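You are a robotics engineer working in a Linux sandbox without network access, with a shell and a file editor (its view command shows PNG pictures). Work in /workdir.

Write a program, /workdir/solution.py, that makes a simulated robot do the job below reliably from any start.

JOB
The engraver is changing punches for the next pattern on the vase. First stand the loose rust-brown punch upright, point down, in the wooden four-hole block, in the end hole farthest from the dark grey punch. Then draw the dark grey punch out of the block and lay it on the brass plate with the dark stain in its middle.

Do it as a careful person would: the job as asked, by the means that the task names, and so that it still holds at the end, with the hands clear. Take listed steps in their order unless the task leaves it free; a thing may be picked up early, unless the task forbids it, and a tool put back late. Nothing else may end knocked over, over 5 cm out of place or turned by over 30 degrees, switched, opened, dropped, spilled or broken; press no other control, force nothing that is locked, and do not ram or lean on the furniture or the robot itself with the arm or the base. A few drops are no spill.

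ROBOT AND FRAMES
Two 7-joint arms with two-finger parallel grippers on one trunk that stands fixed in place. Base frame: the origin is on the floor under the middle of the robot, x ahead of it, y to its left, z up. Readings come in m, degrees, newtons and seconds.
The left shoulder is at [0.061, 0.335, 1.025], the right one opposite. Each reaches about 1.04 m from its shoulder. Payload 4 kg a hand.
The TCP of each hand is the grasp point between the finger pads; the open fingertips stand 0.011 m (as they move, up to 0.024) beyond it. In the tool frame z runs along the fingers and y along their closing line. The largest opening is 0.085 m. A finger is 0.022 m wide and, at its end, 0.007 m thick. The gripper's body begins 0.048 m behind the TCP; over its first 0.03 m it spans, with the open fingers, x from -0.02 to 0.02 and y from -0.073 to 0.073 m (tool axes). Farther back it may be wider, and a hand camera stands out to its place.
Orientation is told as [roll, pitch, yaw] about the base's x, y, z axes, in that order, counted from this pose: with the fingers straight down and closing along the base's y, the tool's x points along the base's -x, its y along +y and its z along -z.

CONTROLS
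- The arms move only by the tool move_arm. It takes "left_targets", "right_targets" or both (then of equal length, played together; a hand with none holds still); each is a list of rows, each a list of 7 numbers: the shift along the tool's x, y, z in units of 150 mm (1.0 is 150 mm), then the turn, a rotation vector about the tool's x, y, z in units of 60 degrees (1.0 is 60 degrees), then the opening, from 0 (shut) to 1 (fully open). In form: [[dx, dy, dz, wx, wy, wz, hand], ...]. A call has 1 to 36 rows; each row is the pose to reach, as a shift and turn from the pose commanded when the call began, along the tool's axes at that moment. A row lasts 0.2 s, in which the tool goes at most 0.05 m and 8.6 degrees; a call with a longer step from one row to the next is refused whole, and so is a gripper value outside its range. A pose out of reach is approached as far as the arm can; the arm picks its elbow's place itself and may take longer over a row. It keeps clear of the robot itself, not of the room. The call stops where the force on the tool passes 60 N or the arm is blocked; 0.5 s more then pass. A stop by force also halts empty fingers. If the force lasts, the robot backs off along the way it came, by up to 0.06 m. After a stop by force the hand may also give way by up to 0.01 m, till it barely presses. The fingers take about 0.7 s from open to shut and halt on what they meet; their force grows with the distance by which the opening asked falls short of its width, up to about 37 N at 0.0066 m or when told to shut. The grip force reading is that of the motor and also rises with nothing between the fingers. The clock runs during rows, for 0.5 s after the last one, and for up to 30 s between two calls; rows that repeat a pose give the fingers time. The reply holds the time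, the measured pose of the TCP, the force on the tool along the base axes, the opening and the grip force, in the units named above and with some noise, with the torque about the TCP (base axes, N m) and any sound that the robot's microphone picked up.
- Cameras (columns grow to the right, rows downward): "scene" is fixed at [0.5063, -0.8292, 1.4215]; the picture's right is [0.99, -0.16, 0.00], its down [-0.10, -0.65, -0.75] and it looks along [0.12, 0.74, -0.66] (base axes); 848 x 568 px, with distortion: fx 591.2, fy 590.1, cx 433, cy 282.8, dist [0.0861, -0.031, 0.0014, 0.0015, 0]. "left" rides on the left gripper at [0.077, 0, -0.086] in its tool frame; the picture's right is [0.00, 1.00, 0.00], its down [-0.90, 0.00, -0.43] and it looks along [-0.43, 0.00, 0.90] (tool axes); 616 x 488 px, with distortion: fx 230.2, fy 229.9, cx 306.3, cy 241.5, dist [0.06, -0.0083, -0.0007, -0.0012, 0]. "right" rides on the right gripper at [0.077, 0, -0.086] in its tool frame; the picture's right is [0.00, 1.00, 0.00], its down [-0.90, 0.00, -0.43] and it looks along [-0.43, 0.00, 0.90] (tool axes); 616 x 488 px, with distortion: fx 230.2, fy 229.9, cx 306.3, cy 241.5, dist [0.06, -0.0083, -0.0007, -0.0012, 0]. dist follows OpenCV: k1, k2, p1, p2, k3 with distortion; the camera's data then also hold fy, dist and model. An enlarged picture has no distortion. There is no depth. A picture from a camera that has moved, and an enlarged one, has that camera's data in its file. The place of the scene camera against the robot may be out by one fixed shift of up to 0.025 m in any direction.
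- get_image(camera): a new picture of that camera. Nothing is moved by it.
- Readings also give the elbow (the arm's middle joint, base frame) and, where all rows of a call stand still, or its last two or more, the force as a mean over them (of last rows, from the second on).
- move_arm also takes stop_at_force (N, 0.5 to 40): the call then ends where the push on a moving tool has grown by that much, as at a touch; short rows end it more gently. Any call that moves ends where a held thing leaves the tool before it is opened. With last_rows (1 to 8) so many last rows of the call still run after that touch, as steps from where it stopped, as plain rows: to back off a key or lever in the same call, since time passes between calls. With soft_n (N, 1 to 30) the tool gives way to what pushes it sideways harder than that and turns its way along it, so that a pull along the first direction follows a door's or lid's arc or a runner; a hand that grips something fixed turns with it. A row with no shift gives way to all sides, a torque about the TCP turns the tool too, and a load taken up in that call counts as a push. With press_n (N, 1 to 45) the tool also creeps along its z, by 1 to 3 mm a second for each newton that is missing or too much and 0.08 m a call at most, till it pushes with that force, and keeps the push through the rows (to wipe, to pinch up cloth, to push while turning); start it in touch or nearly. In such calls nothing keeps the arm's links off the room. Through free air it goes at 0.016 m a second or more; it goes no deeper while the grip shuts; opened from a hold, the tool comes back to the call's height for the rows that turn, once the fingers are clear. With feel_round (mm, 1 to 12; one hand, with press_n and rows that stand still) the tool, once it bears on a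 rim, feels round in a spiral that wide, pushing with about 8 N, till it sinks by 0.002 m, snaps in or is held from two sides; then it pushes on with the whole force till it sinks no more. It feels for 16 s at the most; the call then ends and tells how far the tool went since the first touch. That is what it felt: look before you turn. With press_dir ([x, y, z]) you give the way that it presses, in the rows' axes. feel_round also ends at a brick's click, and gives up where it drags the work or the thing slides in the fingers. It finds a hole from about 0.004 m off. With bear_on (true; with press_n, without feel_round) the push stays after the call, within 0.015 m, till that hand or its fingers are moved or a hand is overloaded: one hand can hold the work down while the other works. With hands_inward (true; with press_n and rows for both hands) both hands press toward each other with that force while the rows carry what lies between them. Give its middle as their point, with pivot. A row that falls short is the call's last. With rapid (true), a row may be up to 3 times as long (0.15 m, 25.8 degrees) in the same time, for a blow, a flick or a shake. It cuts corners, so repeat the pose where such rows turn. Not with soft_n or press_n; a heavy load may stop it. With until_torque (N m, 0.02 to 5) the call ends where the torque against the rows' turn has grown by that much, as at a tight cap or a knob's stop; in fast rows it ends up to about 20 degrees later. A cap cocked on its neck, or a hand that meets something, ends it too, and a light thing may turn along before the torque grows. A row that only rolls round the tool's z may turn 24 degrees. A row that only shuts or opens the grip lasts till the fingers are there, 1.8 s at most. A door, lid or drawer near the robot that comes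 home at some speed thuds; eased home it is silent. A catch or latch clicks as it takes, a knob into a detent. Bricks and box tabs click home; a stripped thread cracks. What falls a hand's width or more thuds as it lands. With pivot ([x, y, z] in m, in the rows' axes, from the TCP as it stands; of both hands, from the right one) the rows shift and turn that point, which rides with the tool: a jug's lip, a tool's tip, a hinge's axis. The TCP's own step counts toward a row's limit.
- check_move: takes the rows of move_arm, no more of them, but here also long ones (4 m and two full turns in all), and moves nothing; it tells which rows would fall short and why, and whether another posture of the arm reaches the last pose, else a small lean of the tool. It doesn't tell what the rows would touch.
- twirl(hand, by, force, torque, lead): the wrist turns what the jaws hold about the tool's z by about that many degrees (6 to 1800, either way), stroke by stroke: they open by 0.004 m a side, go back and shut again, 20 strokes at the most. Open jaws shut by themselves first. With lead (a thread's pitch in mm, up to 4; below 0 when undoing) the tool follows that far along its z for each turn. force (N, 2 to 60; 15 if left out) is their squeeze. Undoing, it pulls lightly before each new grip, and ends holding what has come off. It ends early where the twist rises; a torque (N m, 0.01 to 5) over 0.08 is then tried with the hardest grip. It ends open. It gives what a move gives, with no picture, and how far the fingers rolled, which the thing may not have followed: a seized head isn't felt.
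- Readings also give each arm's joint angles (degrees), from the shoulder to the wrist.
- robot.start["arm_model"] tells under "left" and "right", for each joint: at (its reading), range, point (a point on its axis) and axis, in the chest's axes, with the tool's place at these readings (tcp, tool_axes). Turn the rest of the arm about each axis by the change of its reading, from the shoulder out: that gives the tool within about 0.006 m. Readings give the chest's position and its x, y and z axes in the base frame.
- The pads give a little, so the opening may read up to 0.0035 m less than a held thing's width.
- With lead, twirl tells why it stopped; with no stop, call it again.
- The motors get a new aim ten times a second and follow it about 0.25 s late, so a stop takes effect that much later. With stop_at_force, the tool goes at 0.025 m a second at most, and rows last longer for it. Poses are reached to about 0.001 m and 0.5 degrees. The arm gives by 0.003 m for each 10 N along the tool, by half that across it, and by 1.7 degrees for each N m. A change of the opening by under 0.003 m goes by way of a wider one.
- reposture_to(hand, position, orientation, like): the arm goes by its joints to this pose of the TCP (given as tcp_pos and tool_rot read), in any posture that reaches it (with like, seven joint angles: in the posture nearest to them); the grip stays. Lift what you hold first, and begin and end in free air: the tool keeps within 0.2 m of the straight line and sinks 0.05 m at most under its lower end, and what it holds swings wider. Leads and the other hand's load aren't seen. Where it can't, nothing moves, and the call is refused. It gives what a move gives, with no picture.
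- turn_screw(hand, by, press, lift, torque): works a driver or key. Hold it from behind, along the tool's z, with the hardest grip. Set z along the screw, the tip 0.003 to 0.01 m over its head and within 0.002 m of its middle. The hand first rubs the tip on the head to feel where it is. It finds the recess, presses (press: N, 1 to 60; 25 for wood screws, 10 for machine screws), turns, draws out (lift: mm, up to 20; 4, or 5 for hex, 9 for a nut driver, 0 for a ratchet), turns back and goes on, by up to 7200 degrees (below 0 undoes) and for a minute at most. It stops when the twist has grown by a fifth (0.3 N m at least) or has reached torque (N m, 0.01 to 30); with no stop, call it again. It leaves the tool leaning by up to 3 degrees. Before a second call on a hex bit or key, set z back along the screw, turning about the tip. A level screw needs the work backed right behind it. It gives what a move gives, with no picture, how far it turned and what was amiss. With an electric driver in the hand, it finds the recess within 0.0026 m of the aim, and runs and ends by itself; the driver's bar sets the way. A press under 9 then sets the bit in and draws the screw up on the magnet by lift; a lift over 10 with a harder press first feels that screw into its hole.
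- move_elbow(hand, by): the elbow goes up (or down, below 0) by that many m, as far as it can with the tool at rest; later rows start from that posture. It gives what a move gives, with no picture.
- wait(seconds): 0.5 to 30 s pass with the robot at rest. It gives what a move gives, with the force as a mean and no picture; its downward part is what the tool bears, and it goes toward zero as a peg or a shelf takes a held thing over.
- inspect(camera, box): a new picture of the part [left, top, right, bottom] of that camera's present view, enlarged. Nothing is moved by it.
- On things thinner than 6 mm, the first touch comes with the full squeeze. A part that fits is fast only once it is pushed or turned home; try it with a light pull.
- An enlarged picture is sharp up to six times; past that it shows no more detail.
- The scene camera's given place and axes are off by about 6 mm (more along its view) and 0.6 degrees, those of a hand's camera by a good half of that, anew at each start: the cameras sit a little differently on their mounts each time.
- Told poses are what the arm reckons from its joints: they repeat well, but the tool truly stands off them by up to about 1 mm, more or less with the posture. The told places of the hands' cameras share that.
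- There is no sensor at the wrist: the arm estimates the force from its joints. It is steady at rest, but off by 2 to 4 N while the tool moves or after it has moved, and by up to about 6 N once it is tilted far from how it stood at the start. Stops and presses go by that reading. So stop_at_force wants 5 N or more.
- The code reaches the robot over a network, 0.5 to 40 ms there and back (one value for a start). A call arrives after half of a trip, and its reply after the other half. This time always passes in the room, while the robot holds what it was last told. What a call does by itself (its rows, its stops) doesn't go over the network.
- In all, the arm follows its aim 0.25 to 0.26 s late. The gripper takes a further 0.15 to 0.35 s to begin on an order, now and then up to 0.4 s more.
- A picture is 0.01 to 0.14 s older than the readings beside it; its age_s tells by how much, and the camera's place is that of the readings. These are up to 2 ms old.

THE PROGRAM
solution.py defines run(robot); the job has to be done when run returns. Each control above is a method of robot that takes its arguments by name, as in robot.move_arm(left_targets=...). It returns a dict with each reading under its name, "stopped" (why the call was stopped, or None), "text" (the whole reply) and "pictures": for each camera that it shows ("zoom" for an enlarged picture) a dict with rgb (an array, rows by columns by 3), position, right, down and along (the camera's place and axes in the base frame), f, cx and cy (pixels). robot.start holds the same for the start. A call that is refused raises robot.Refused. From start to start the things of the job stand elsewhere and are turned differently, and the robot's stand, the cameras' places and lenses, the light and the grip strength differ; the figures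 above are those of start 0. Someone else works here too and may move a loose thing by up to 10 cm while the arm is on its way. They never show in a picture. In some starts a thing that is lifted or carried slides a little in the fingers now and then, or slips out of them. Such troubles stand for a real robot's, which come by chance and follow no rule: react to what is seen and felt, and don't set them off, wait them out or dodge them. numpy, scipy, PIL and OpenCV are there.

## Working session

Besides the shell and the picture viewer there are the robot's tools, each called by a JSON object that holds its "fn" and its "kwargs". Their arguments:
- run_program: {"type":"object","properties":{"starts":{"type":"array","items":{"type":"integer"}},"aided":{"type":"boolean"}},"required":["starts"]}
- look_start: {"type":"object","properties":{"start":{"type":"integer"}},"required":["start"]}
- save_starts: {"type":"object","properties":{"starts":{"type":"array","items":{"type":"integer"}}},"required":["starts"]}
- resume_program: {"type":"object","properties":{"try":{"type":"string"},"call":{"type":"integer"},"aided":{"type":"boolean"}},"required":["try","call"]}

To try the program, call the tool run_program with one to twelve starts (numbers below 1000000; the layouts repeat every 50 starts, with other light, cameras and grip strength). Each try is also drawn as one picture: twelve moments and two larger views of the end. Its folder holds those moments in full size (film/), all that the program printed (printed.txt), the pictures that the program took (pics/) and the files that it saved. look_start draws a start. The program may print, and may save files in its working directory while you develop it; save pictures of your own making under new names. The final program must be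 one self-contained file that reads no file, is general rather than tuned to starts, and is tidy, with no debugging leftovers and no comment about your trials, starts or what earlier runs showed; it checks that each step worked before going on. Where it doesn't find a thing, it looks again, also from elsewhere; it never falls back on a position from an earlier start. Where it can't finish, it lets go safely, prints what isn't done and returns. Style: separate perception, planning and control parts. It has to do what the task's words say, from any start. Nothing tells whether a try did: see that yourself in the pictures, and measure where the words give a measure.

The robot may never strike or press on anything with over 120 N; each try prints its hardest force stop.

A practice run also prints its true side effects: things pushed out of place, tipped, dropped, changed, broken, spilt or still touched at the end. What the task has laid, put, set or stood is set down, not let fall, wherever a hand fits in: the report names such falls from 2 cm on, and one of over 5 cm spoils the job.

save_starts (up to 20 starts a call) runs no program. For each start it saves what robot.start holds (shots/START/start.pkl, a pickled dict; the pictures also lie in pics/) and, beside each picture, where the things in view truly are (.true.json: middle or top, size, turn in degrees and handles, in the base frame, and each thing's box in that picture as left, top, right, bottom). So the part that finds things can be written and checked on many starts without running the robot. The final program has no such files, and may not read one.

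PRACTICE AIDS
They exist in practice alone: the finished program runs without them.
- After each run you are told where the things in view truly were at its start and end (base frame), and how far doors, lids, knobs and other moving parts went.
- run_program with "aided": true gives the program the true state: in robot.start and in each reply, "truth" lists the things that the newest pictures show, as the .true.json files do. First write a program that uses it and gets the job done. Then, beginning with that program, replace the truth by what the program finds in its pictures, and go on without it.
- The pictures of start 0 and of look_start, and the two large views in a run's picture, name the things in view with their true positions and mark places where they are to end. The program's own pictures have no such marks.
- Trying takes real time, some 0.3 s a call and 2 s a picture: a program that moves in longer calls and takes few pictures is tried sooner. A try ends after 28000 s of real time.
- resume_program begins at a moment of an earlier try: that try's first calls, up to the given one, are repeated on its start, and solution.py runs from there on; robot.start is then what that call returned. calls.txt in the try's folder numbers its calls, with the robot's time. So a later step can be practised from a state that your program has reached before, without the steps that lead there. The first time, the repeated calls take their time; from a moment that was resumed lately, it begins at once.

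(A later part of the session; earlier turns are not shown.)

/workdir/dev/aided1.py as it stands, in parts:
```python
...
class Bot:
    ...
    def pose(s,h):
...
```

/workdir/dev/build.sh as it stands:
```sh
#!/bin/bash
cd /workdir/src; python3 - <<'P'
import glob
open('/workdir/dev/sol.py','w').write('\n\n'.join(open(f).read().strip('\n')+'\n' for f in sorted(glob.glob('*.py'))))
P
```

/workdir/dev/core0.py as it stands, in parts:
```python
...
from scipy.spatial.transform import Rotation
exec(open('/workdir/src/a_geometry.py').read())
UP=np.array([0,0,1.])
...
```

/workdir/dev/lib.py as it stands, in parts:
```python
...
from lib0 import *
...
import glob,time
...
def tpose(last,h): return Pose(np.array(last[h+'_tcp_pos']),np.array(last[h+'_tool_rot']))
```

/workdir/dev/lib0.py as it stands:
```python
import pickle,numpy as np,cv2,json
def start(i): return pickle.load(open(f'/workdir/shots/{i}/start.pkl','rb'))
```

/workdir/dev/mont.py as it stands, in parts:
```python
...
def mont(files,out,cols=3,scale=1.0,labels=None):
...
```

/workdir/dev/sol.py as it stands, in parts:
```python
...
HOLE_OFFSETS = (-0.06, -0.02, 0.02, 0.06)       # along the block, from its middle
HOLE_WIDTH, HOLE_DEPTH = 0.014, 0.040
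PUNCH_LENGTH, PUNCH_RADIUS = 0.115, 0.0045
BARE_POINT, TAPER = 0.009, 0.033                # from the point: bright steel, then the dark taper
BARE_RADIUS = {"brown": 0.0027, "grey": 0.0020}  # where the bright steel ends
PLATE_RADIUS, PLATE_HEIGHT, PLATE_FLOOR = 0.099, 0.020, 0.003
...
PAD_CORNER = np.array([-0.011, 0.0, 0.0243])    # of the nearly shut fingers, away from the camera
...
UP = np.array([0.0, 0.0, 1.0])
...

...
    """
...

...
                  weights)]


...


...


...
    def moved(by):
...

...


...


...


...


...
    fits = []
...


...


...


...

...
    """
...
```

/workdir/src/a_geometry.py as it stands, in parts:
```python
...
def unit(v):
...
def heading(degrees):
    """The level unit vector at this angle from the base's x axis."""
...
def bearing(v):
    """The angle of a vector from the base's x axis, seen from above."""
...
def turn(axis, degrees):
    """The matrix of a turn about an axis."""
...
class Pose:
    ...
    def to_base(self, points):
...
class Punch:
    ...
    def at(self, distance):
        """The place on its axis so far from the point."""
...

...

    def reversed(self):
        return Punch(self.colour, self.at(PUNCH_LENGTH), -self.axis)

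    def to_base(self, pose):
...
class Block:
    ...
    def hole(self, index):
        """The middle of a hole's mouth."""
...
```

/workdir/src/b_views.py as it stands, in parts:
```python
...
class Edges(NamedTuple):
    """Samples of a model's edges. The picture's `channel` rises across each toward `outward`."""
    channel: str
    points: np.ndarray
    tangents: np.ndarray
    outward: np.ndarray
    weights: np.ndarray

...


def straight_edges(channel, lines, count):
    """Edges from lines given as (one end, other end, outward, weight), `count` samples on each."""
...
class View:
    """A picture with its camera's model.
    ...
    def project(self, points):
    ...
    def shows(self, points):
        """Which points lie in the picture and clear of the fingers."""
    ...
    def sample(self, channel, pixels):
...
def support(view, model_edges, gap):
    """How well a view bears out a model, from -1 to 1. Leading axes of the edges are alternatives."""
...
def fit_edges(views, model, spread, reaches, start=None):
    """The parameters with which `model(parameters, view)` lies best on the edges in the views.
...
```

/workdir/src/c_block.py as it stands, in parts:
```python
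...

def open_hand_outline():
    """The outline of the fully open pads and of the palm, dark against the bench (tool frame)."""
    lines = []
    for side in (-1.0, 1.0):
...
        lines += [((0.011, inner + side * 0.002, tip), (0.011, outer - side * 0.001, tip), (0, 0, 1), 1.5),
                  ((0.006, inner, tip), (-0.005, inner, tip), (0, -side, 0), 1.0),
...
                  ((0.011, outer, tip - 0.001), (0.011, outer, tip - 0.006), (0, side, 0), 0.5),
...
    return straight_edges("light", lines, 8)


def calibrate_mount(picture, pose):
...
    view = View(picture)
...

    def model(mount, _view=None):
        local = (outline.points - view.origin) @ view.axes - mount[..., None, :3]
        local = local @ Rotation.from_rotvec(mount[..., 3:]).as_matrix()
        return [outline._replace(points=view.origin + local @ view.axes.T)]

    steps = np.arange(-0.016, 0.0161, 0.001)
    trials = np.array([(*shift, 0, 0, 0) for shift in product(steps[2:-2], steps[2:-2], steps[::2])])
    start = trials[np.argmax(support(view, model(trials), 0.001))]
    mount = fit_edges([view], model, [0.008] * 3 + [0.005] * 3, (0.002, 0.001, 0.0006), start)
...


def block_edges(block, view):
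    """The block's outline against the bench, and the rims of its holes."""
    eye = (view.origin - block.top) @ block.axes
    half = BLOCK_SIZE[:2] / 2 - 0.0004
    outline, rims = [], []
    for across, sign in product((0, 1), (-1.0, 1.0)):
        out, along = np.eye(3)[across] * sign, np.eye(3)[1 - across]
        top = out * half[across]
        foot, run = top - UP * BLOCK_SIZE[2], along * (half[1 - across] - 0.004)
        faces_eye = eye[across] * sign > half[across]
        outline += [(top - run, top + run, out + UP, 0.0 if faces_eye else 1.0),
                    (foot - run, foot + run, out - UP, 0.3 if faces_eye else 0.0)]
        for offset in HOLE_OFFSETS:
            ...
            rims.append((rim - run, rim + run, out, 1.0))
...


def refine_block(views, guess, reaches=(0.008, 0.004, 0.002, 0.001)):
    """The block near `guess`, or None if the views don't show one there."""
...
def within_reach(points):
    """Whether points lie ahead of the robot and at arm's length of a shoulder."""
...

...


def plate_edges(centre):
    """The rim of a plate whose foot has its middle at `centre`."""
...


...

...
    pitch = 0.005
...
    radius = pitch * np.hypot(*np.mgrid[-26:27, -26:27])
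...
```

View /workdir/dev/m0.png

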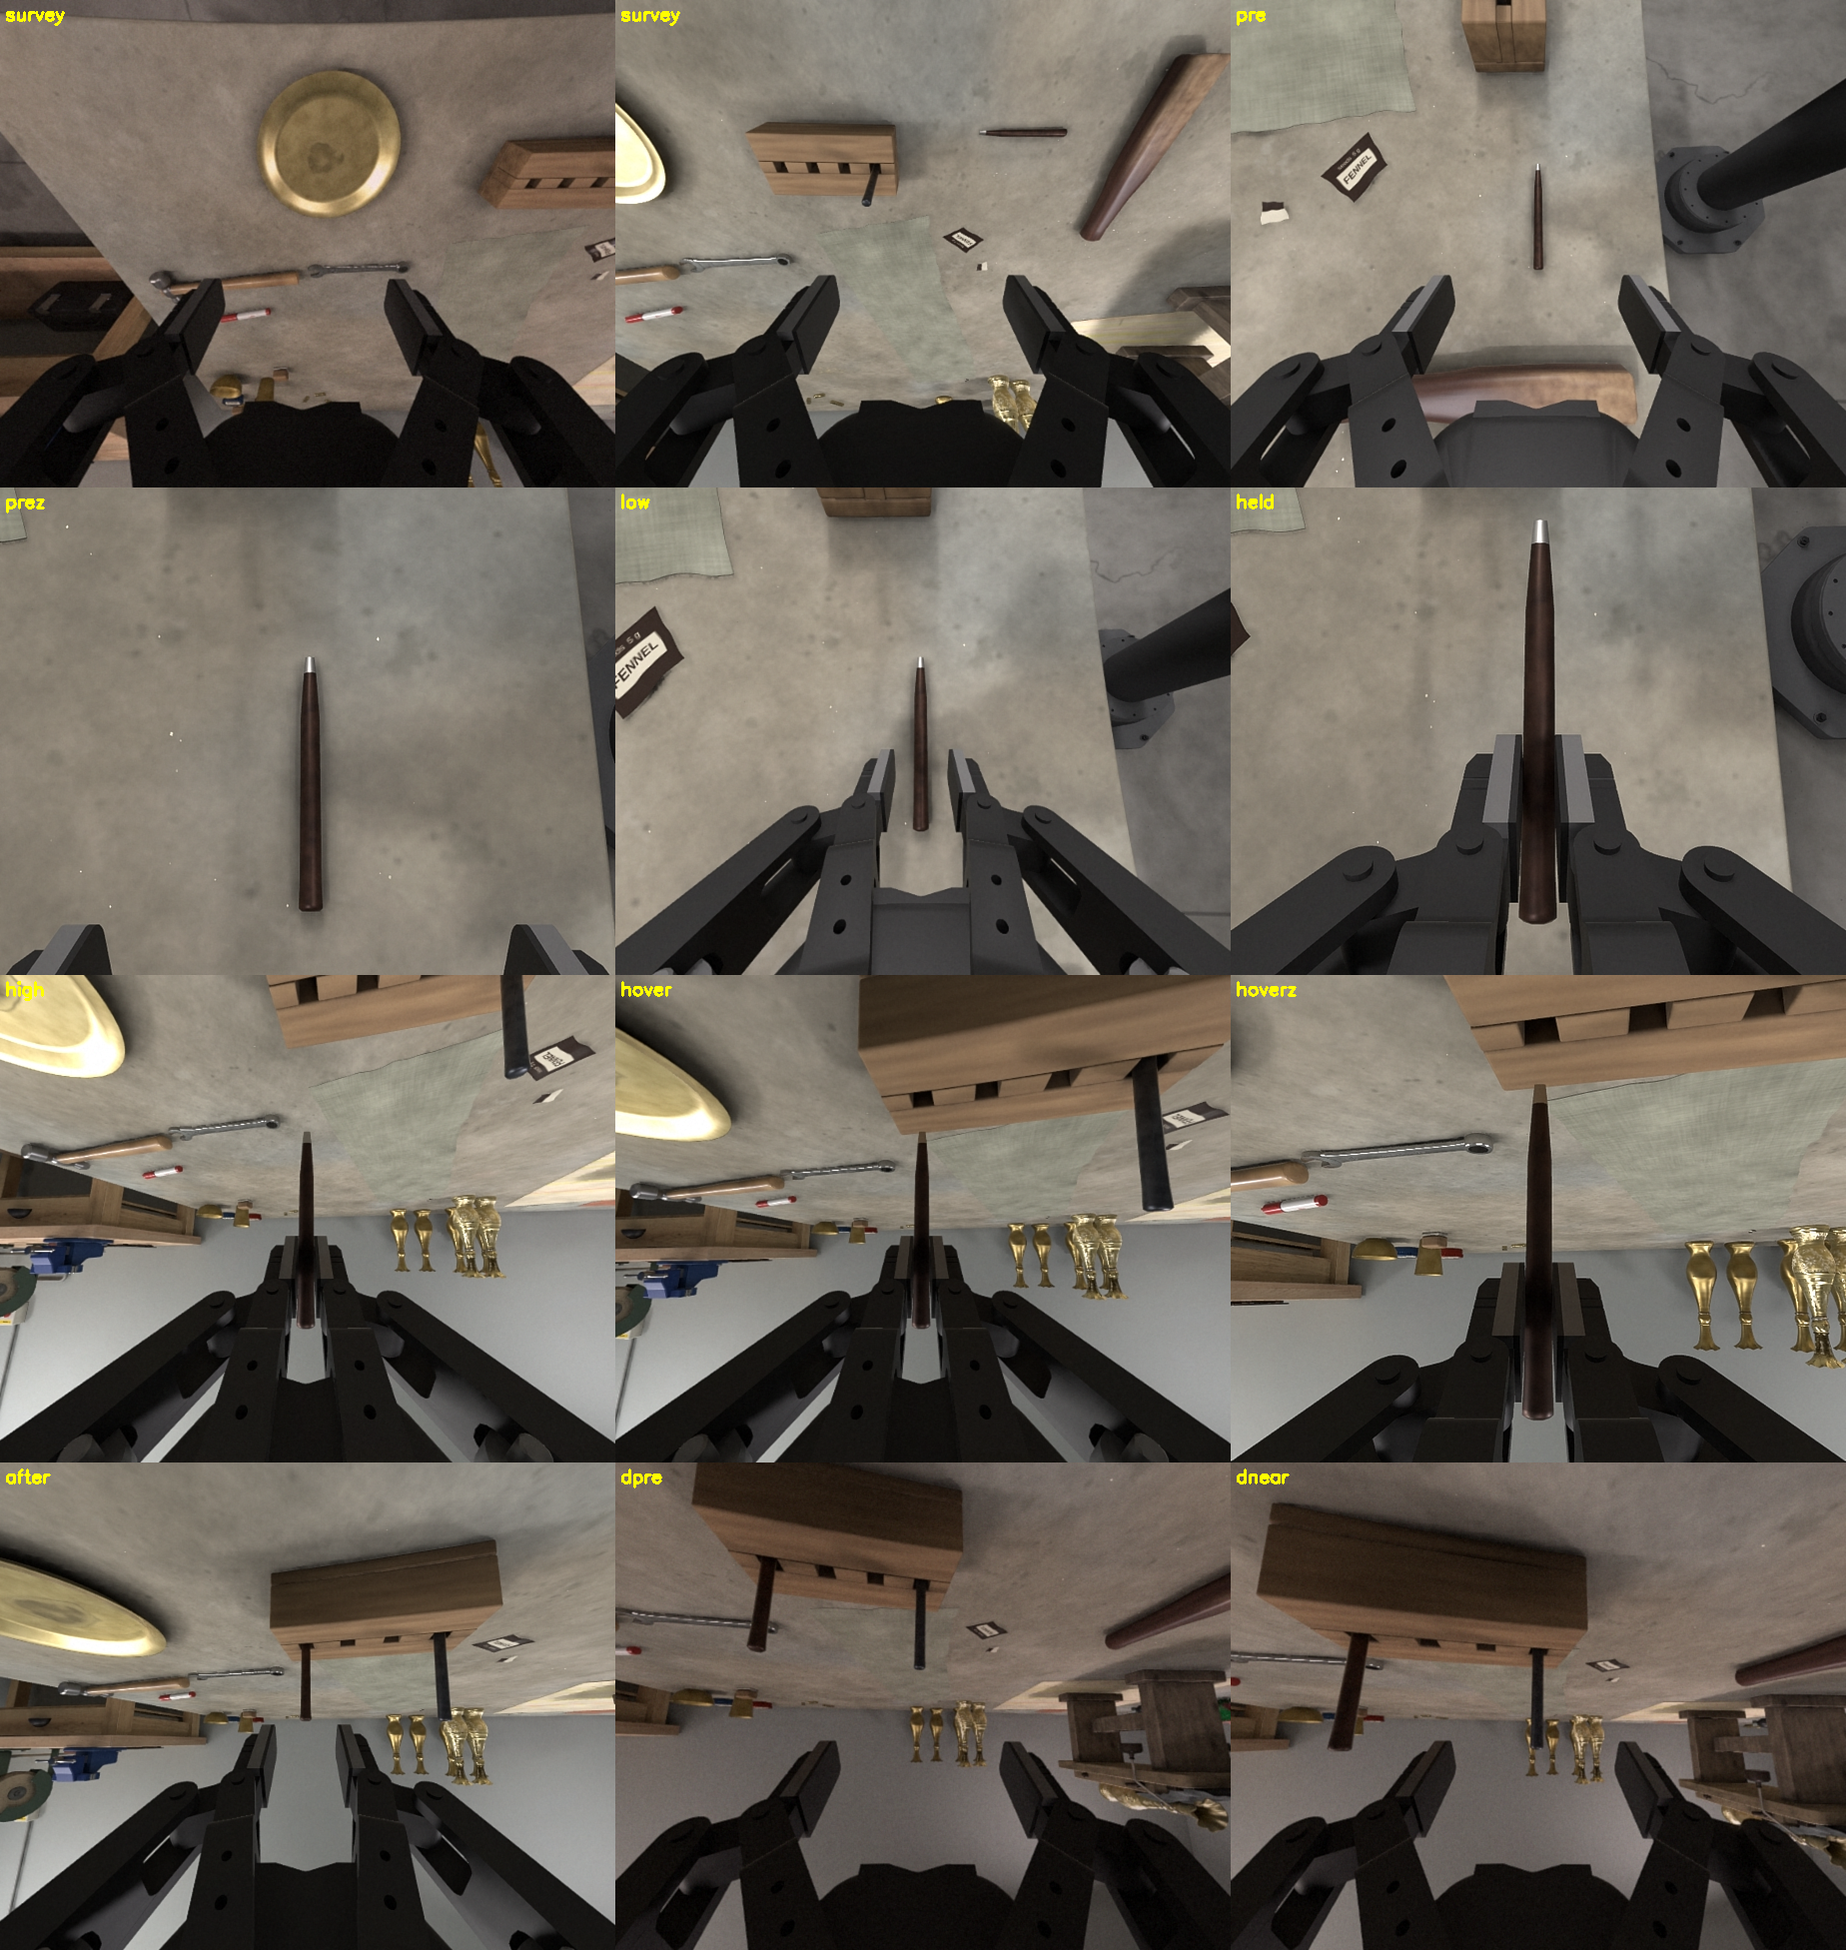

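```bash
cd /workdir && python3 - <<'P'
import re
s=open('src/c_block.py').read()
a=s.index('def open_hand_outline'); b=s.index('def block_edges')
s=s[:a]+'''def open_hand_outline():
    """The outline of the fully open pads and of the palm, dark against the bench (tool frame)."""
    lines = []
    for side in (-1.0, 1.0):
        inner, outer, tip, palm = side * 0.0416, side * 0.0496, 0.0082, -0.0491
        lines += [((0.011, inner + side * 0.002, tip), (0.011, outer - side * 0.001, tip), (0, 0, 1), 1.5),
                  ((0.006, inner, tip), (-0.005, inner, tip), (0, -side, 0), 1.0),
                  ((-0.0082, inner, tip - 0.007), (-0.0082, inner, tip - 0.034), (0, -side, 0), 1.0),
                  ((0.011, outer, tip - 0.001), (0.011, outer, tip - 0.006), (0, side, 0), 0.5),
                  ((0.0117, side * 0.0105, palm), (0.0117, side * 0.015, palm), (1, 0, 1), 1.0),
                  ((0.0112, side * 0.0156, palm), (0.0087, side * 0.0156, palm), (0, side, 0), 0.5)]
    return straight_edges("light", lines, 8)


def calibrate_mount(picture, pose):
    """How a hand camera truly sits, from where its open fingers appear, and how well they stand out."""
    view = View(picture)
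    outline = open_hand_outline().placed(pose)

    def model(mount, _view=None):
        local = (outline.points - view.origin) @ view.axes - mount[..., None, :3]
        local = local @ Rotation.from_rotvec(mount[..., 3:]).as_matrix()
        return [outline._replace(points=view.origin + local @ view.axes.T)]

    steps = np.arange(-0.016, 0.0161, 0.001)
    trials = np.array([(*shift, 0, 0, 0) for shift in product(steps[2:-2], steps[2:-2], steps[::2])])
    start = trials[np.argmax(support(view, model(trials), 0.001))]
    mount = fit_edges([view], model, [0.008] * 3 + [0.005] * 3, (0.002, 0.001, 0.0006), start)
    return mount, support(view, model(mount), 0.0008)


'''+s[b:]
s=s.replace('''    return [Edges(edges.channel, block.to_base(edges.points), edges.tangents @ block.axes.T,
                  edges.outward @ block.axes.T, edges.weights)
            for edges in (straight_edges("not wood", outline, 12), straight_edges("light", rims, 4))]
''','''    return [straight_edges("not wood", outline, 12).placed(block), straight_edges("light", rims, 4).placed(block)]
''')
a=s.index('def level_map'); b=s.index('def plate_edges')
s=s[:a]+'''def level_map(view, channel, centre, half_width, pitch):
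    """A channel as seen from straight above on a level square: its points, values, and which are in view."""
    steps = np.arange(-half_width, half_width, pitch)
    points = centre + np.dstack([*np.meshgrid(steps, steps), np.zeros((len(steps), len(steps)))])
    return points, view.sample(channel, view.project(points)), view.shows(points) & within_reach(points)


'''+s[b:]
s=s.replace('''def find_plate(view, bench):
    """The middle of the foot of the brass plate with the plainest stain, or None."""
    pitch = 0.005
    points, hue, seen = level_map(view, "not brass", bench + PLATE_HEIGHT, pitch)''','''def find_plate(view, around):
    """The middle of the foot of the brass plate with the plainest stain near a place on the bench, or None."""
    pitch = 0.005
    points, hue, seen = level_map(view, "not brass", around + UP * PLATE_HEIGHT, 0.7, pitch)''')
open('src/c_block.py','w').write(s)
s=open('src/b_views.py').read()
s=s.replace('''    weights: np.ndarray

''','''    weights: np.ndarray

    def placed(self, frame):
        """The same edges in the base frame, if they are given in that of a pose or a block."""
        return self._replace(points=frame.to_base(self.points), tangents=self.tangents @ frame.axes.T,
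                             outward=self.outward @ frame.axes.T)

''',1)
open('src/b_views.py','w').write(s)
P
cat > src/d_punch.py <<'E'
# ======================================================================================
# Perception: punches
# ======================================================================================

def punch_edges(punch, view, beyond=None, thicker=0.0):
    """The outline of a punch's dark part. Leading axes of its point and axis are alternatives.

    With `beyond`, a place and a direction, only what lies on that side of the place is in sight.
    """
    flank, cap = np.linspace(BARE_POINT + 0.002, PUNCH_LENGTH - 0.005, 24), np.array([-0.35, 0.0, 0.35])
    distances = np.concatenate([flank, flank, np.full(3, BARE_POINT), np.full(3, PUNCH_LENGTH)])[:, None]
    across = np.concatenate([np.full(24, -1.0), np.full(24, 1.0), cap, cap])[:, None]
    end = np.repeat([0.0, 1.0, -1.0], [48, 3, 3])[:, None]     # flanks, where the steel begins, head
    radii = thicker + np.interp(distances, (BARE_POINT, TAPER), (BARE_RADIUS[punch.colour], PUNCH_RADIUS))

    axis = punch.axis[..., None, :]
    centres = punch.point[..., None, :] - distances * axis
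    sight = unit(centres - view.origin)
    side = unit(np.cross(axis, sight))
    rim = np.where(end < 0, 0.8 * np.sign((sight * axis).sum(-1, keepdims=True)), -end)
    points = centres + radii * (across * side + rim * np.sqrt(1 - across ** 2) * np.cross(side, axis))
    weights = np.broadcast_to(1.0 + np.abs(end[:, 0]), points.shape[:-1])
    if beyond is not None:
        weights = weights * ((centres - beyond[0]) @ beyond[1] > 0)
    return [Edges("light", points, np.where(end == 0, axis, side), np.where(end == 0, across * side, end * axis),
                  weights)]


def punch_support(views, punch, gap, beyond=None):
    """How well the least convinced of the views bears out a punch."""
    return np.min([support(view, punch_edges(punch, view, beyond), gap) for view in views], axis=0)


def likeliest(views, trials, gap, beyond=None):
    """The one of many alternatives of a punch that the views bear out best."""
    points, axes = (part.reshape(-1, 3) for part in np.broadcast_arrays(trials.point, trials.axis))
    trials = Punch(trials.colour, points, axes)
    best = np.argmax(sum(support(view, punch_edges(trials, view, beyond), gap) for view in views))
    return Punch(trials.colour, points[best], axes[best])


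def refine_punch(views, guess, spread, beyond=None, reaches=(0.003, 0.0015, 0.001)):
    """The punch that lies best on the views' edges; its ends are expected within `spread` (x, y, z) of the guess."""
    def moved(by):
        axis = unit(guess.axis + by[3:6] * 2 / PUNCH_LENGTH)
        return Punch(guess.colour, guess.middle + by[:3] + axis * PUNCH_LENGTH / 2, axis)

    return moved(fit_edges(views, lambda by, view: punch_edges(moved(by), view, beyond, by[6]),
                           [*spread, *spread, 0.0003], reaches))


def colour_of(views, punch):
    """Whether the upper shaft of a punch is brown or grey."""
    shaft = punch.at(np.linspace(0.05, 0.105, 20))
    redness = np.median([view.sample("red", view.project(shaft)) for view in views])
    return "brown" if redness > 0.14 else "grey"


def spot_lying_punches(view, colour, around, half_width):
    """Rough places of dark strokes of a punch's size and colour on a level surface, the likeliest first."""
    pitch = 0.002
    points, light, seen = level_map(view, "light", around + UP * PUNCH_RADIUS, half_width, pitch)
    offsets = pitch * np.dstack([*np.meshgrid(np.arange(-40, 41), np.arange(-40, 41)), np.zeros((81, 81))])
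    bearings, scores = np.arange(0, 180, 5), []
    for angle in bearings:
        along, across = heading(angle), heading(angle + 90)
        sides = [cv2.warpAffine(light, np.column_stack([np.eye(2), sign * across[:2] * 0.009 / pitch]), light.shape,
                                borderMode=cv2.BORDER_REPLICATE) for sign in (-1, 1)]
        ridge = np.clip((np.minimum(*sides) - light) / View.FULL_CONTRAST["light"], 0.0, 1.0) * seen
        line, out = np.maximum(1 - np.abs(offsets @ across) / pitch, 0.0), np.abs(offsets @ along)
        shaft, past = line * (out < 0.05), line * (out > 0.06) * (out < 0.08)
        scores.append(cv2.filter2D(ridge, -1, shaft / shaft.sum() - 0.5 * past / past.sum()))
    score, angles = np.max(scores, axis=0), bearings[np.argmax(scores, axis=0)]
    peaks = (score > 0.4) & (score == cv2.dilate(score, np.ones((21, 21), np.uint8)))
    strokes = [Punch(colour, points[peaks][k] + heading(angles[peaks][k]) * PUNCH_LENGTH / 2, heading(angles[peaks][k]))
               for k in np.argsort(-score[peaks])]
    return [stroke for stroke in strokes if colour_of([view], stroke) == colour][:4]


def track_lying_punch(view, guess, within=0.008):
    """The punch near `guess`, at the same height and pointing the same way, or None."""
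    steps = np.arange(-within, within + 1e-6, 0.002)
    shifts = np.array(list(product(steps, steps, [0.0])))
    axes = np.array([turn(UP, angle) @ guess.axis for angle in range(-6, 7, 2)])
    trials = Punch(guess.colour, guess.middle + shifts[:, None] + axes * PUNCH_LENGTH / 2, axes)
    punch = refine_punch([view], likeliest([view], trials, 0.002), (0.01, 0.01, 0.0002))
    return punch if punch_support([view], punch, 0.0015) > 0.6 else None


def confirm_lying_punch(views, stroke):
    """The punch that two close views show where the first shows a stroke, or None. It may lie aslant."""
    rises = np.arange(-0.06, 0.061, 0.003)[:, None]
    fits = []
    for guess in (stroke, stroke.reversed()):
        flat = track_lying_punch(views[0], guess, 0.014) or guess
        lower, upper = (end + rises * (end - views[0].origin) / (end - views[0].origin)[2]
                        for end in flat.at(np.array([BARE_POINT, PUNCH_LENGTH])))
        axes = unit(lower[:, None] - upper)
        trials = Punch(flat.colour, (lower[:, None] + upper) / 2 + axes * (PUNCH_LENGTH + BARE_POINT) / 2, axes)
        fits.append(refine_punch(views, likeliest(views, trials, 0.002), (0.01, 0.01, 0.01)))
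    punch = max(fits, key=lambda fit: punch_support(views, fit, 0.0006))      # the taper tells the ends apart
    found = punch_support(views, punch, 0.0015) > 0.6 and colour_of(views, punch) == punch.colour
    return punch if found else None


def above_block(block):
    """Where the part of a standing punch that is in sight begins."""
    return block.top + UP * 0.004, UP


def find_standing_punches(views, block):
    """The punches that two close views show in the block, by the index of their hole."""
    floors = np.array(list(product(*[(-0.004, 0.0, 0.004)] * 2, [-HOLE_DEPTH])))[:, None]
    mouths = np.array(list(product(*[np.arange(-0.003, 0.0031, 0.00075)] * 2, [0.0])))
    standing = {}
    for index in range(len(HOLE_OFFSETS)):
        trials = Punch("grey", block.hole(index) + floors @ block.axes.T, unit(floors - mouths) @ block.axes.T)
        guess = likeliest(views, trials, 0.002, above_block(block))
        if punch_support(views, guess, 0.002, above_block(block)) > 0.4:
            punch = refine_punch(views, guess, (0.004, 0.004, 0.002), above_block(block))
            if punch_support(views, punch, 0.0015, above_block(block)) > 0.6:
                standing[index] = replace(punch, colour=colour_of(views, punch))
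    return standing


def find_held_punch(views, expected, pose):
    """The punch in a hand, which may have slid along itself or swung between the pads, or None.

    The first view is the hand's own; the swing shows only in a second view from the side.
    """
    grip = expected.nearest(pose.to_base(PAD_CORNER))
    beyond = (grip + expected.axis * 0.026, expected.axis)
    swings = range(-30, 31, 2) if len(views) > 1 else [0]
    axes = np.array([turn(pose.axes[:, 1], swing) @ turn(np.cross(pose.axes[:, 1], expected.axis), skew) @ expected.axis
                     for swing, skew in product(swings, range(-4, 5, 2))])
    shifts = np.array(list(product((-0.002, 0.0, 0.002), repeat=2))) @ pose.axes[:, 1:].T
    reaches = np.arange(0.045, PUNCH_LENGTH, 0.002)[:, None, None, None]
    trials = Punch(expected.colour, grip + shifts[:, None] + reaches * axes, axes)
    spread = (0.004,) * 3 if len(views) > 1 else (0.001,) * 3
    punch = refine_punch(views, likeliest(views, trials, 0.002, beyond), spread, beyond)
    return punch if punch_support(views, punch, 0.0015, beyond) > 0.5 else None
E
python3 - <<'P'
s=open('/workdir/src/a_geometry.py').read()
s=s.replace('''    def reversed(self):''','''    def nearest(self, points):
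        """The places on its axis that are nearest to these points."""
        return self.at(np.clip((self.point - points) @ self.axis, 0.0, PUNCH_LENGTH))

    def reversed(self):''')
open('/workdir/src/a_geometry.py','w').write(s)
P
dev/build.sh
cat > dev/t5.py <<'E'
from lib import *
def tp(t,col):
    c=np.array(t['centre']); return c
for r in (1,2,3,4,5):
    L=pickle.load(open(f'runs/003_start{r}/log.pkl','rb')); D={(l['tag'],l['cam']):l for l in L}
    M={}
    for h in('left','right'):
        c=[(l['tag'],)+calibrate_mount(l['pic'],tpose(l['last'],h)) for l in L if l['cam']==h and l['tag'] in('survey','pre','dpre','dnear')]
        for x in c: print(r,h,x[0],x[1]*1000,round(x[2],2))
        M[h]=max(c,key=lambda x:x[2])[1]
    V=lambda t,h:View(D[t,h]['pic'],M[h],0.08)
    T=D['survey','left']['truth']; c=np.array(T['engraving punch']['centre'])
    t0=time.time(); S=spot_lying_punches(V('survey','left'),'brown',np.array([.7,.2,.72]),.45); t1=time.time()
    print(' spots',[((s.middle-c)*1000,round(bearing(s.axis))) for s in S],round(t1-t0,1))
    p=confirm_lying_punch([V('prez','left'),V('survey','left')],S[0]); print(' conf',(p.middle-c)*1000,p.axis,T['engraving punch']['yaw'],round(time.time()-t1,1))
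    for t in('pre','prez','low'):
        q=track_lying_punch(V(t,'left'),Punch('brown',c+heading(-90)*.0575,heading(-90))); v=V(t,'left')
        print('  ',t,(q.middle-c)*1000,q.axis,[round(float(punch_support([v],x,g)),2) for x in(q,q.reversed()) for g in(.0006,.0015)],np.median(v.sample('red',v.project(q.at(np.linspace(.05,.105,20))))))
    top=np.array(T['punch block hole']['top'])+[0,.06,.04]
    W=[V('survey','left'),V('survey','right')]; b=refine_block(W,Block(top,-90.)); t1=time.time()
    if b: 
        print(' block',(b.top-top)*1000,{k:(p.colour,round(p.lean,1),(p.middle-T['dot punch']['centre'])*1000) for k,p in find_standing_punches(W,b).items()},round(time.time()-t1,1))
    W=[V('after','left'),V('dpre','right')]; b=refine_block(W,Block(top,-90.))
    if b: print(' block2',(b.top-top)*1000,{k:(p.colour,round(p.lean,1),[round(float(np.median(v.sample('red',v.project(p.at(np.linspace(.05,.105,20)))))),2) for v in W]) for k,p in find_standing_punches(W,b).items()},D['dpre','right']['truth']['engraving punch'].get('tilt'))
E
python3 dev/t5.py
```

```text
1 left survey [ 1.73  1.85  2.47 -0.55 -0.64 -5.19] 1.0
1 left pre [ 2.36  1.66  2.4   2.33 -2.1  -4.62] 0.82
1 right survey [-0.89  1.92  0.92  1.22 -1.17 -4.17] 1.0
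1 right dpre [-0.95  1.63  1.1  -0.33 -1.18 -5.57] 1.0
1 right dnear [-0.83  1.34  1.15 -1.54 -0.9  -5.91] 1.0
 spots [(array([-3. ,  9. ,  0.5]), 90), (array([121. , 195. ,   0.5]), 0), (array([  -9. , -221. ,    0.5]), 90), (array([  -5. , -319. ,    0.5]), 95)] 0.5
 conf [-0.    1.39 -3.84] [-0.01 -1.   -0.05] -91.0 0.4
   pre [ 0.11  0.27 -0.  ] [-0.01 -1.   -0.  ] [1.0, 1.0, 0.82, 0.82] 0.1982443
   prez [ 0.01  0.6  -0.  ] [-0.01 -1.   -0.  ] [1.0, 1.0, 0.63, 0.79] 0.21461305
   low [ 0.14  0.04 -0.01] [-0.01 -1.    0.  ] [1.0, 1.0, 0.7, 0.77] 0.24405584
 block [-0.7   0.39 -0.71] {} 0.1
 block2 [-0.33  0.09 -1.54] {0: ('grey', 5.2, [0.01, 0.02]), 3: ('brown', 12.8, [0.35, 0.36])} 13
2 left survey [-0.64  2.14  1.68 -1.66  0.78  0.48] 1.0
2 left pre [-0.1   2.23  1.68  1.07  0.18  1.81] 0.81
2 right survey [ 0.06  0.8  -0.88 -4.44 -3.04 -4.3 ] 0.97
2 right dpre [ 0.3   0.05 -0.84 -4.56 -1.54 -4.73] 1.0
2 right dnear [ 0.  0. -0. -0.  0. -0.] 0.99
 spots [(array([-3. ,  9. ,  0.5]), 90), (array([  -9. , -223. ,    0.5]), 90), (array([125. , 195. ,   0.5]), 0), (array([  -7. , -311. ,    0.5]), 95)] 0.5
 conf [-0.19 -0.16 -1.58] [-0.02 -1.    0.  ] -91.0 0.4
   pre [ 0.12  0.02 -0.  ] [-0.01 -1.   -0.  ] [1.0, 1.0, 0.79, 0.79] 0.19949558
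   prez [-0.13  0.49 -0.  ] [-0.01 -1.   -0.  ] [1.0, 1.0, 0.62, 0.78] 0.19921249
   low [ 0.77 -0.35 -0.01] [-0.01 -1.    0.  ] [1.0, 1.0, 0.7, 0.76] 0.2072496
 block [-0.99  0.2  -1.25] {} 0.1
 block2 [-0.27 -0.12 -1.34] {0: ('grey', 2.9, [-0.01, 0.04]), 3: ('brown', 5.3, [0.32, 0.38])} 6
3 left survey [ 1.46  2.12 -7.46  2.82  4.46 -0.87] 1.0
3 left pre [ 0.34  2.4  -7.39  2.45  7.77 -0.59] 0.79
3 right survey [ 0.64 -2.9   8.09  3.78  1.17  0.64] 0.97
3 right dpre [ 0.77 -2.46  7.67  4.55  1.65 -0.27] 1.0
3 right dnear [ 1.14 -2.4   7.73  3.23  0.31  0.3 ] 1.0
 spots [(array([-3. ,  9. ,  0.5]), 90), (array([125. , 191. ,   0.5]), 0), (array([127. , 191. ,   0.5]), 0), (array([  -9. , -223. ,    0.5]), 90)] 0.5
 conf [-0.51 -1.74 -1.38] [-0.02 -1.    0.01] -91.0 0.4
   pre [-0.34 -1.39 -0.  ] [-0.02 -1.   -0.  ] [1.0, 1.0, 0.73, 0.73] 0.19579077
   prez [-0.45 -1.32 -0.  ] [-0.01 -1.   -0.  ] [1.0, 1.0, 0.58, 0.71] 0.2027067
   low [-0.57 -0.81 -0.01] [-0.02 -1.    0.  ] [1.0, 1.0, 0.71, 0.76] 0.21354938
 block [-1.97 -0.27  0.63] {} 0.1
 block2 [-1.32 -0.12 -1.05] {0: ('grey', 5.5, [-0.03, 0.01]), 3: ('brown', 13.2, [0.3, 0.37])} 13
4 left survey [-3.35 -1.74 -2.16  8.16  5.21 -2.93] 1.0
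4 left pre [-4.02 -2.31 -2.03  8.26  5.81 -2.43] 0.83
4 right survey [ 1.9   1.2  -2.22 -0.83 -3.63  9.87] 0.97
4 right dpre [ 0.61  0.72 -1.82 -3.01  4.05  5.64] 1.0
4 right dnear [ 0.99  0.76 -2.17 -2.65  3.48  5.32] 1.0
 spots [(array([  -9. , -225. ,    0.5]), 90), (array([  -7. , -311. ,    0.5]), 95), (array([-17. , 151. ,   0.5]), 0), (array([123. , 159. ,   0.5]), 0)] 0.5Traceback (most recent call last):
  File "/workdir/dev/t5.py", line 15, in <module>
    p=confirm_lying_punch([V('prez','left'),V('survey','left')],S[0]); print(' conf',(p.middle-c)*1000,p.axis,T['engraving punch']['yaw'],round(time.time()-t1,1))
                                                                                      ^^^^^^^^
AttributeError: 'NoneType' object has no attribute 'middle'
```

```bash
cd /workdir && cat > dev/t6.py <<'E'
from lib import *
import sol,inspect
src=inspect.getsource(spot_lying_punches).replace("    return [stroke for","    return score,light,strokes,np.sort(score[peaks])[::-1]\n    return [stroke for").replace('def spot_lying_punches','def dbg')
exec(src)
ims=[]
for r in (2,4,5):
    L=pickle.load(open(f'runs/003_start{r}/log.pkl','rb')); D={(l['tag'],l['cam']):l for l in L}
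    l=D['survey','left']; m=calibrate_mount(l['pic'],tpose(l['last'],'left'))[0]; v=View(l['pic'],m,.08)
    c=np.array(l['truth']['engraving punch']['centre'])
    score,light,S,sc=dbg(v,'brown',np.array([.7,.2,.72]),.45)
    for s,x in zip(S,sc): print(r,(s.middle-c)*1000,round(bearing(s.axis)),round(float(x),2),round(float(np.median(v.sample('red',v.project(s.at(np.linspace(.05,.105,20)))))),2))
    ims+=[v.rgb[:,:,::-1].copy(),cv2.cvtColor(np.clip((np.exp(light)-25),0,255).astype(np.uint8),8),cv2.cvtColor(np.clip(score*255,0,255).astype(np.uint8),8)]
mont(ims,'dev/m0.png',3)
E
python3 dev/t6.py
```

```text
2 [-3.   9.   0.5] 90 0.99 0.2
2 [  71.  -215.     0.5] 160 0.81 0.03
2 [  -9.  -223.     0.5] 90 0.72 0.15
2 [125.  195.    0.5] 0 0.7 0.15
2 [ 235.  -505.     0.5] 90 0.69 -0.02
2 [  -7.  -311.     0.5] 95 0.67 0.16
2 [201.  -65.    0.5] 50 0.59 0.11
2 [   5.  -495.     0.5] 0 0.57 0.06
2 [  11.  -495.     0.5] 0 0.57 0.06
2 [   9.  -495.     0.5] 0 0.57 0.06
2 [   7.  -495.     0.5] 0 0.57 0.06
2 [  13.  -495.     0.5] 0 0.57 0.06
2 [  19.  -495.     0.5] 0 0.57 0.08
2 [  -1.  -495.     0.5] 0 0.57 0.05
2 [   1.  -495.     0.5] 0 0.57 0.05
2 [   3.  -495.     0.5] 0 0.57 0.04
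2 [  21.  -495.     0.5] 0 0.57 0.07
2 [  15.  -495.     0.5] 0 0.57 0.07
2 [  17.  -495.     0.5] 0 0.57 0.07
2 [177.  -45.    0.5] 60 0.54 0.13
2 [-17.  151.    0.5] 0 0.46 0.25
4 [-5.   9.   0.5] 90 1.0 0.14
4 [  73.  -213.     0.5] 160 0.85 0.05
4 [  -9.  -225.     0.5] 90 0.63 0.16
4 [  -7.  -311.     0.5] 95 0.62 0.16
4 [189.  -75.    0.5] 50 0.61 0.05
4 [ 227.  -451.     0.5] 90 0.54 -0.02
4 [185.  -27.    0.5] 60 0.53 0.12
4 [119.  195.    0.5] 0 0.5 0.13
4 [123.  195.    0.5] 0 0.5 0.14
4 [121.  195.    0.5] 0 0.5 0.13
4 [-17.  151.    0.5] 0 0.47 0.26
4 [123.  159.    0.5] 0 0.4 0.26
5 [-5.   9.   0.5] 90 0.99 0.17
5 [  71.  -215.     0.5] 160 0.84 0.04
5 [  -9.  -225.     0.5] 90 0.67 0.15
5 [  -7.  -303.     0.5] 90 0.63 0.15
5 [123.  193.    0.5] 0 0.62 0.15
5 [125.  193.    0.5] 0 0.62 0.15
5 [121.  193.    0.5] 0 0.62 0.15
5 [187.  -79.    0.5] 50 0.61 0.02
5 [173.  -47.    0.5] 60 0.54 0.11
5 [ 227.  -457.     0.5] 90 0.5 -0.02
5 [-17.  151.    0.5] 0 0.49 0.25
```

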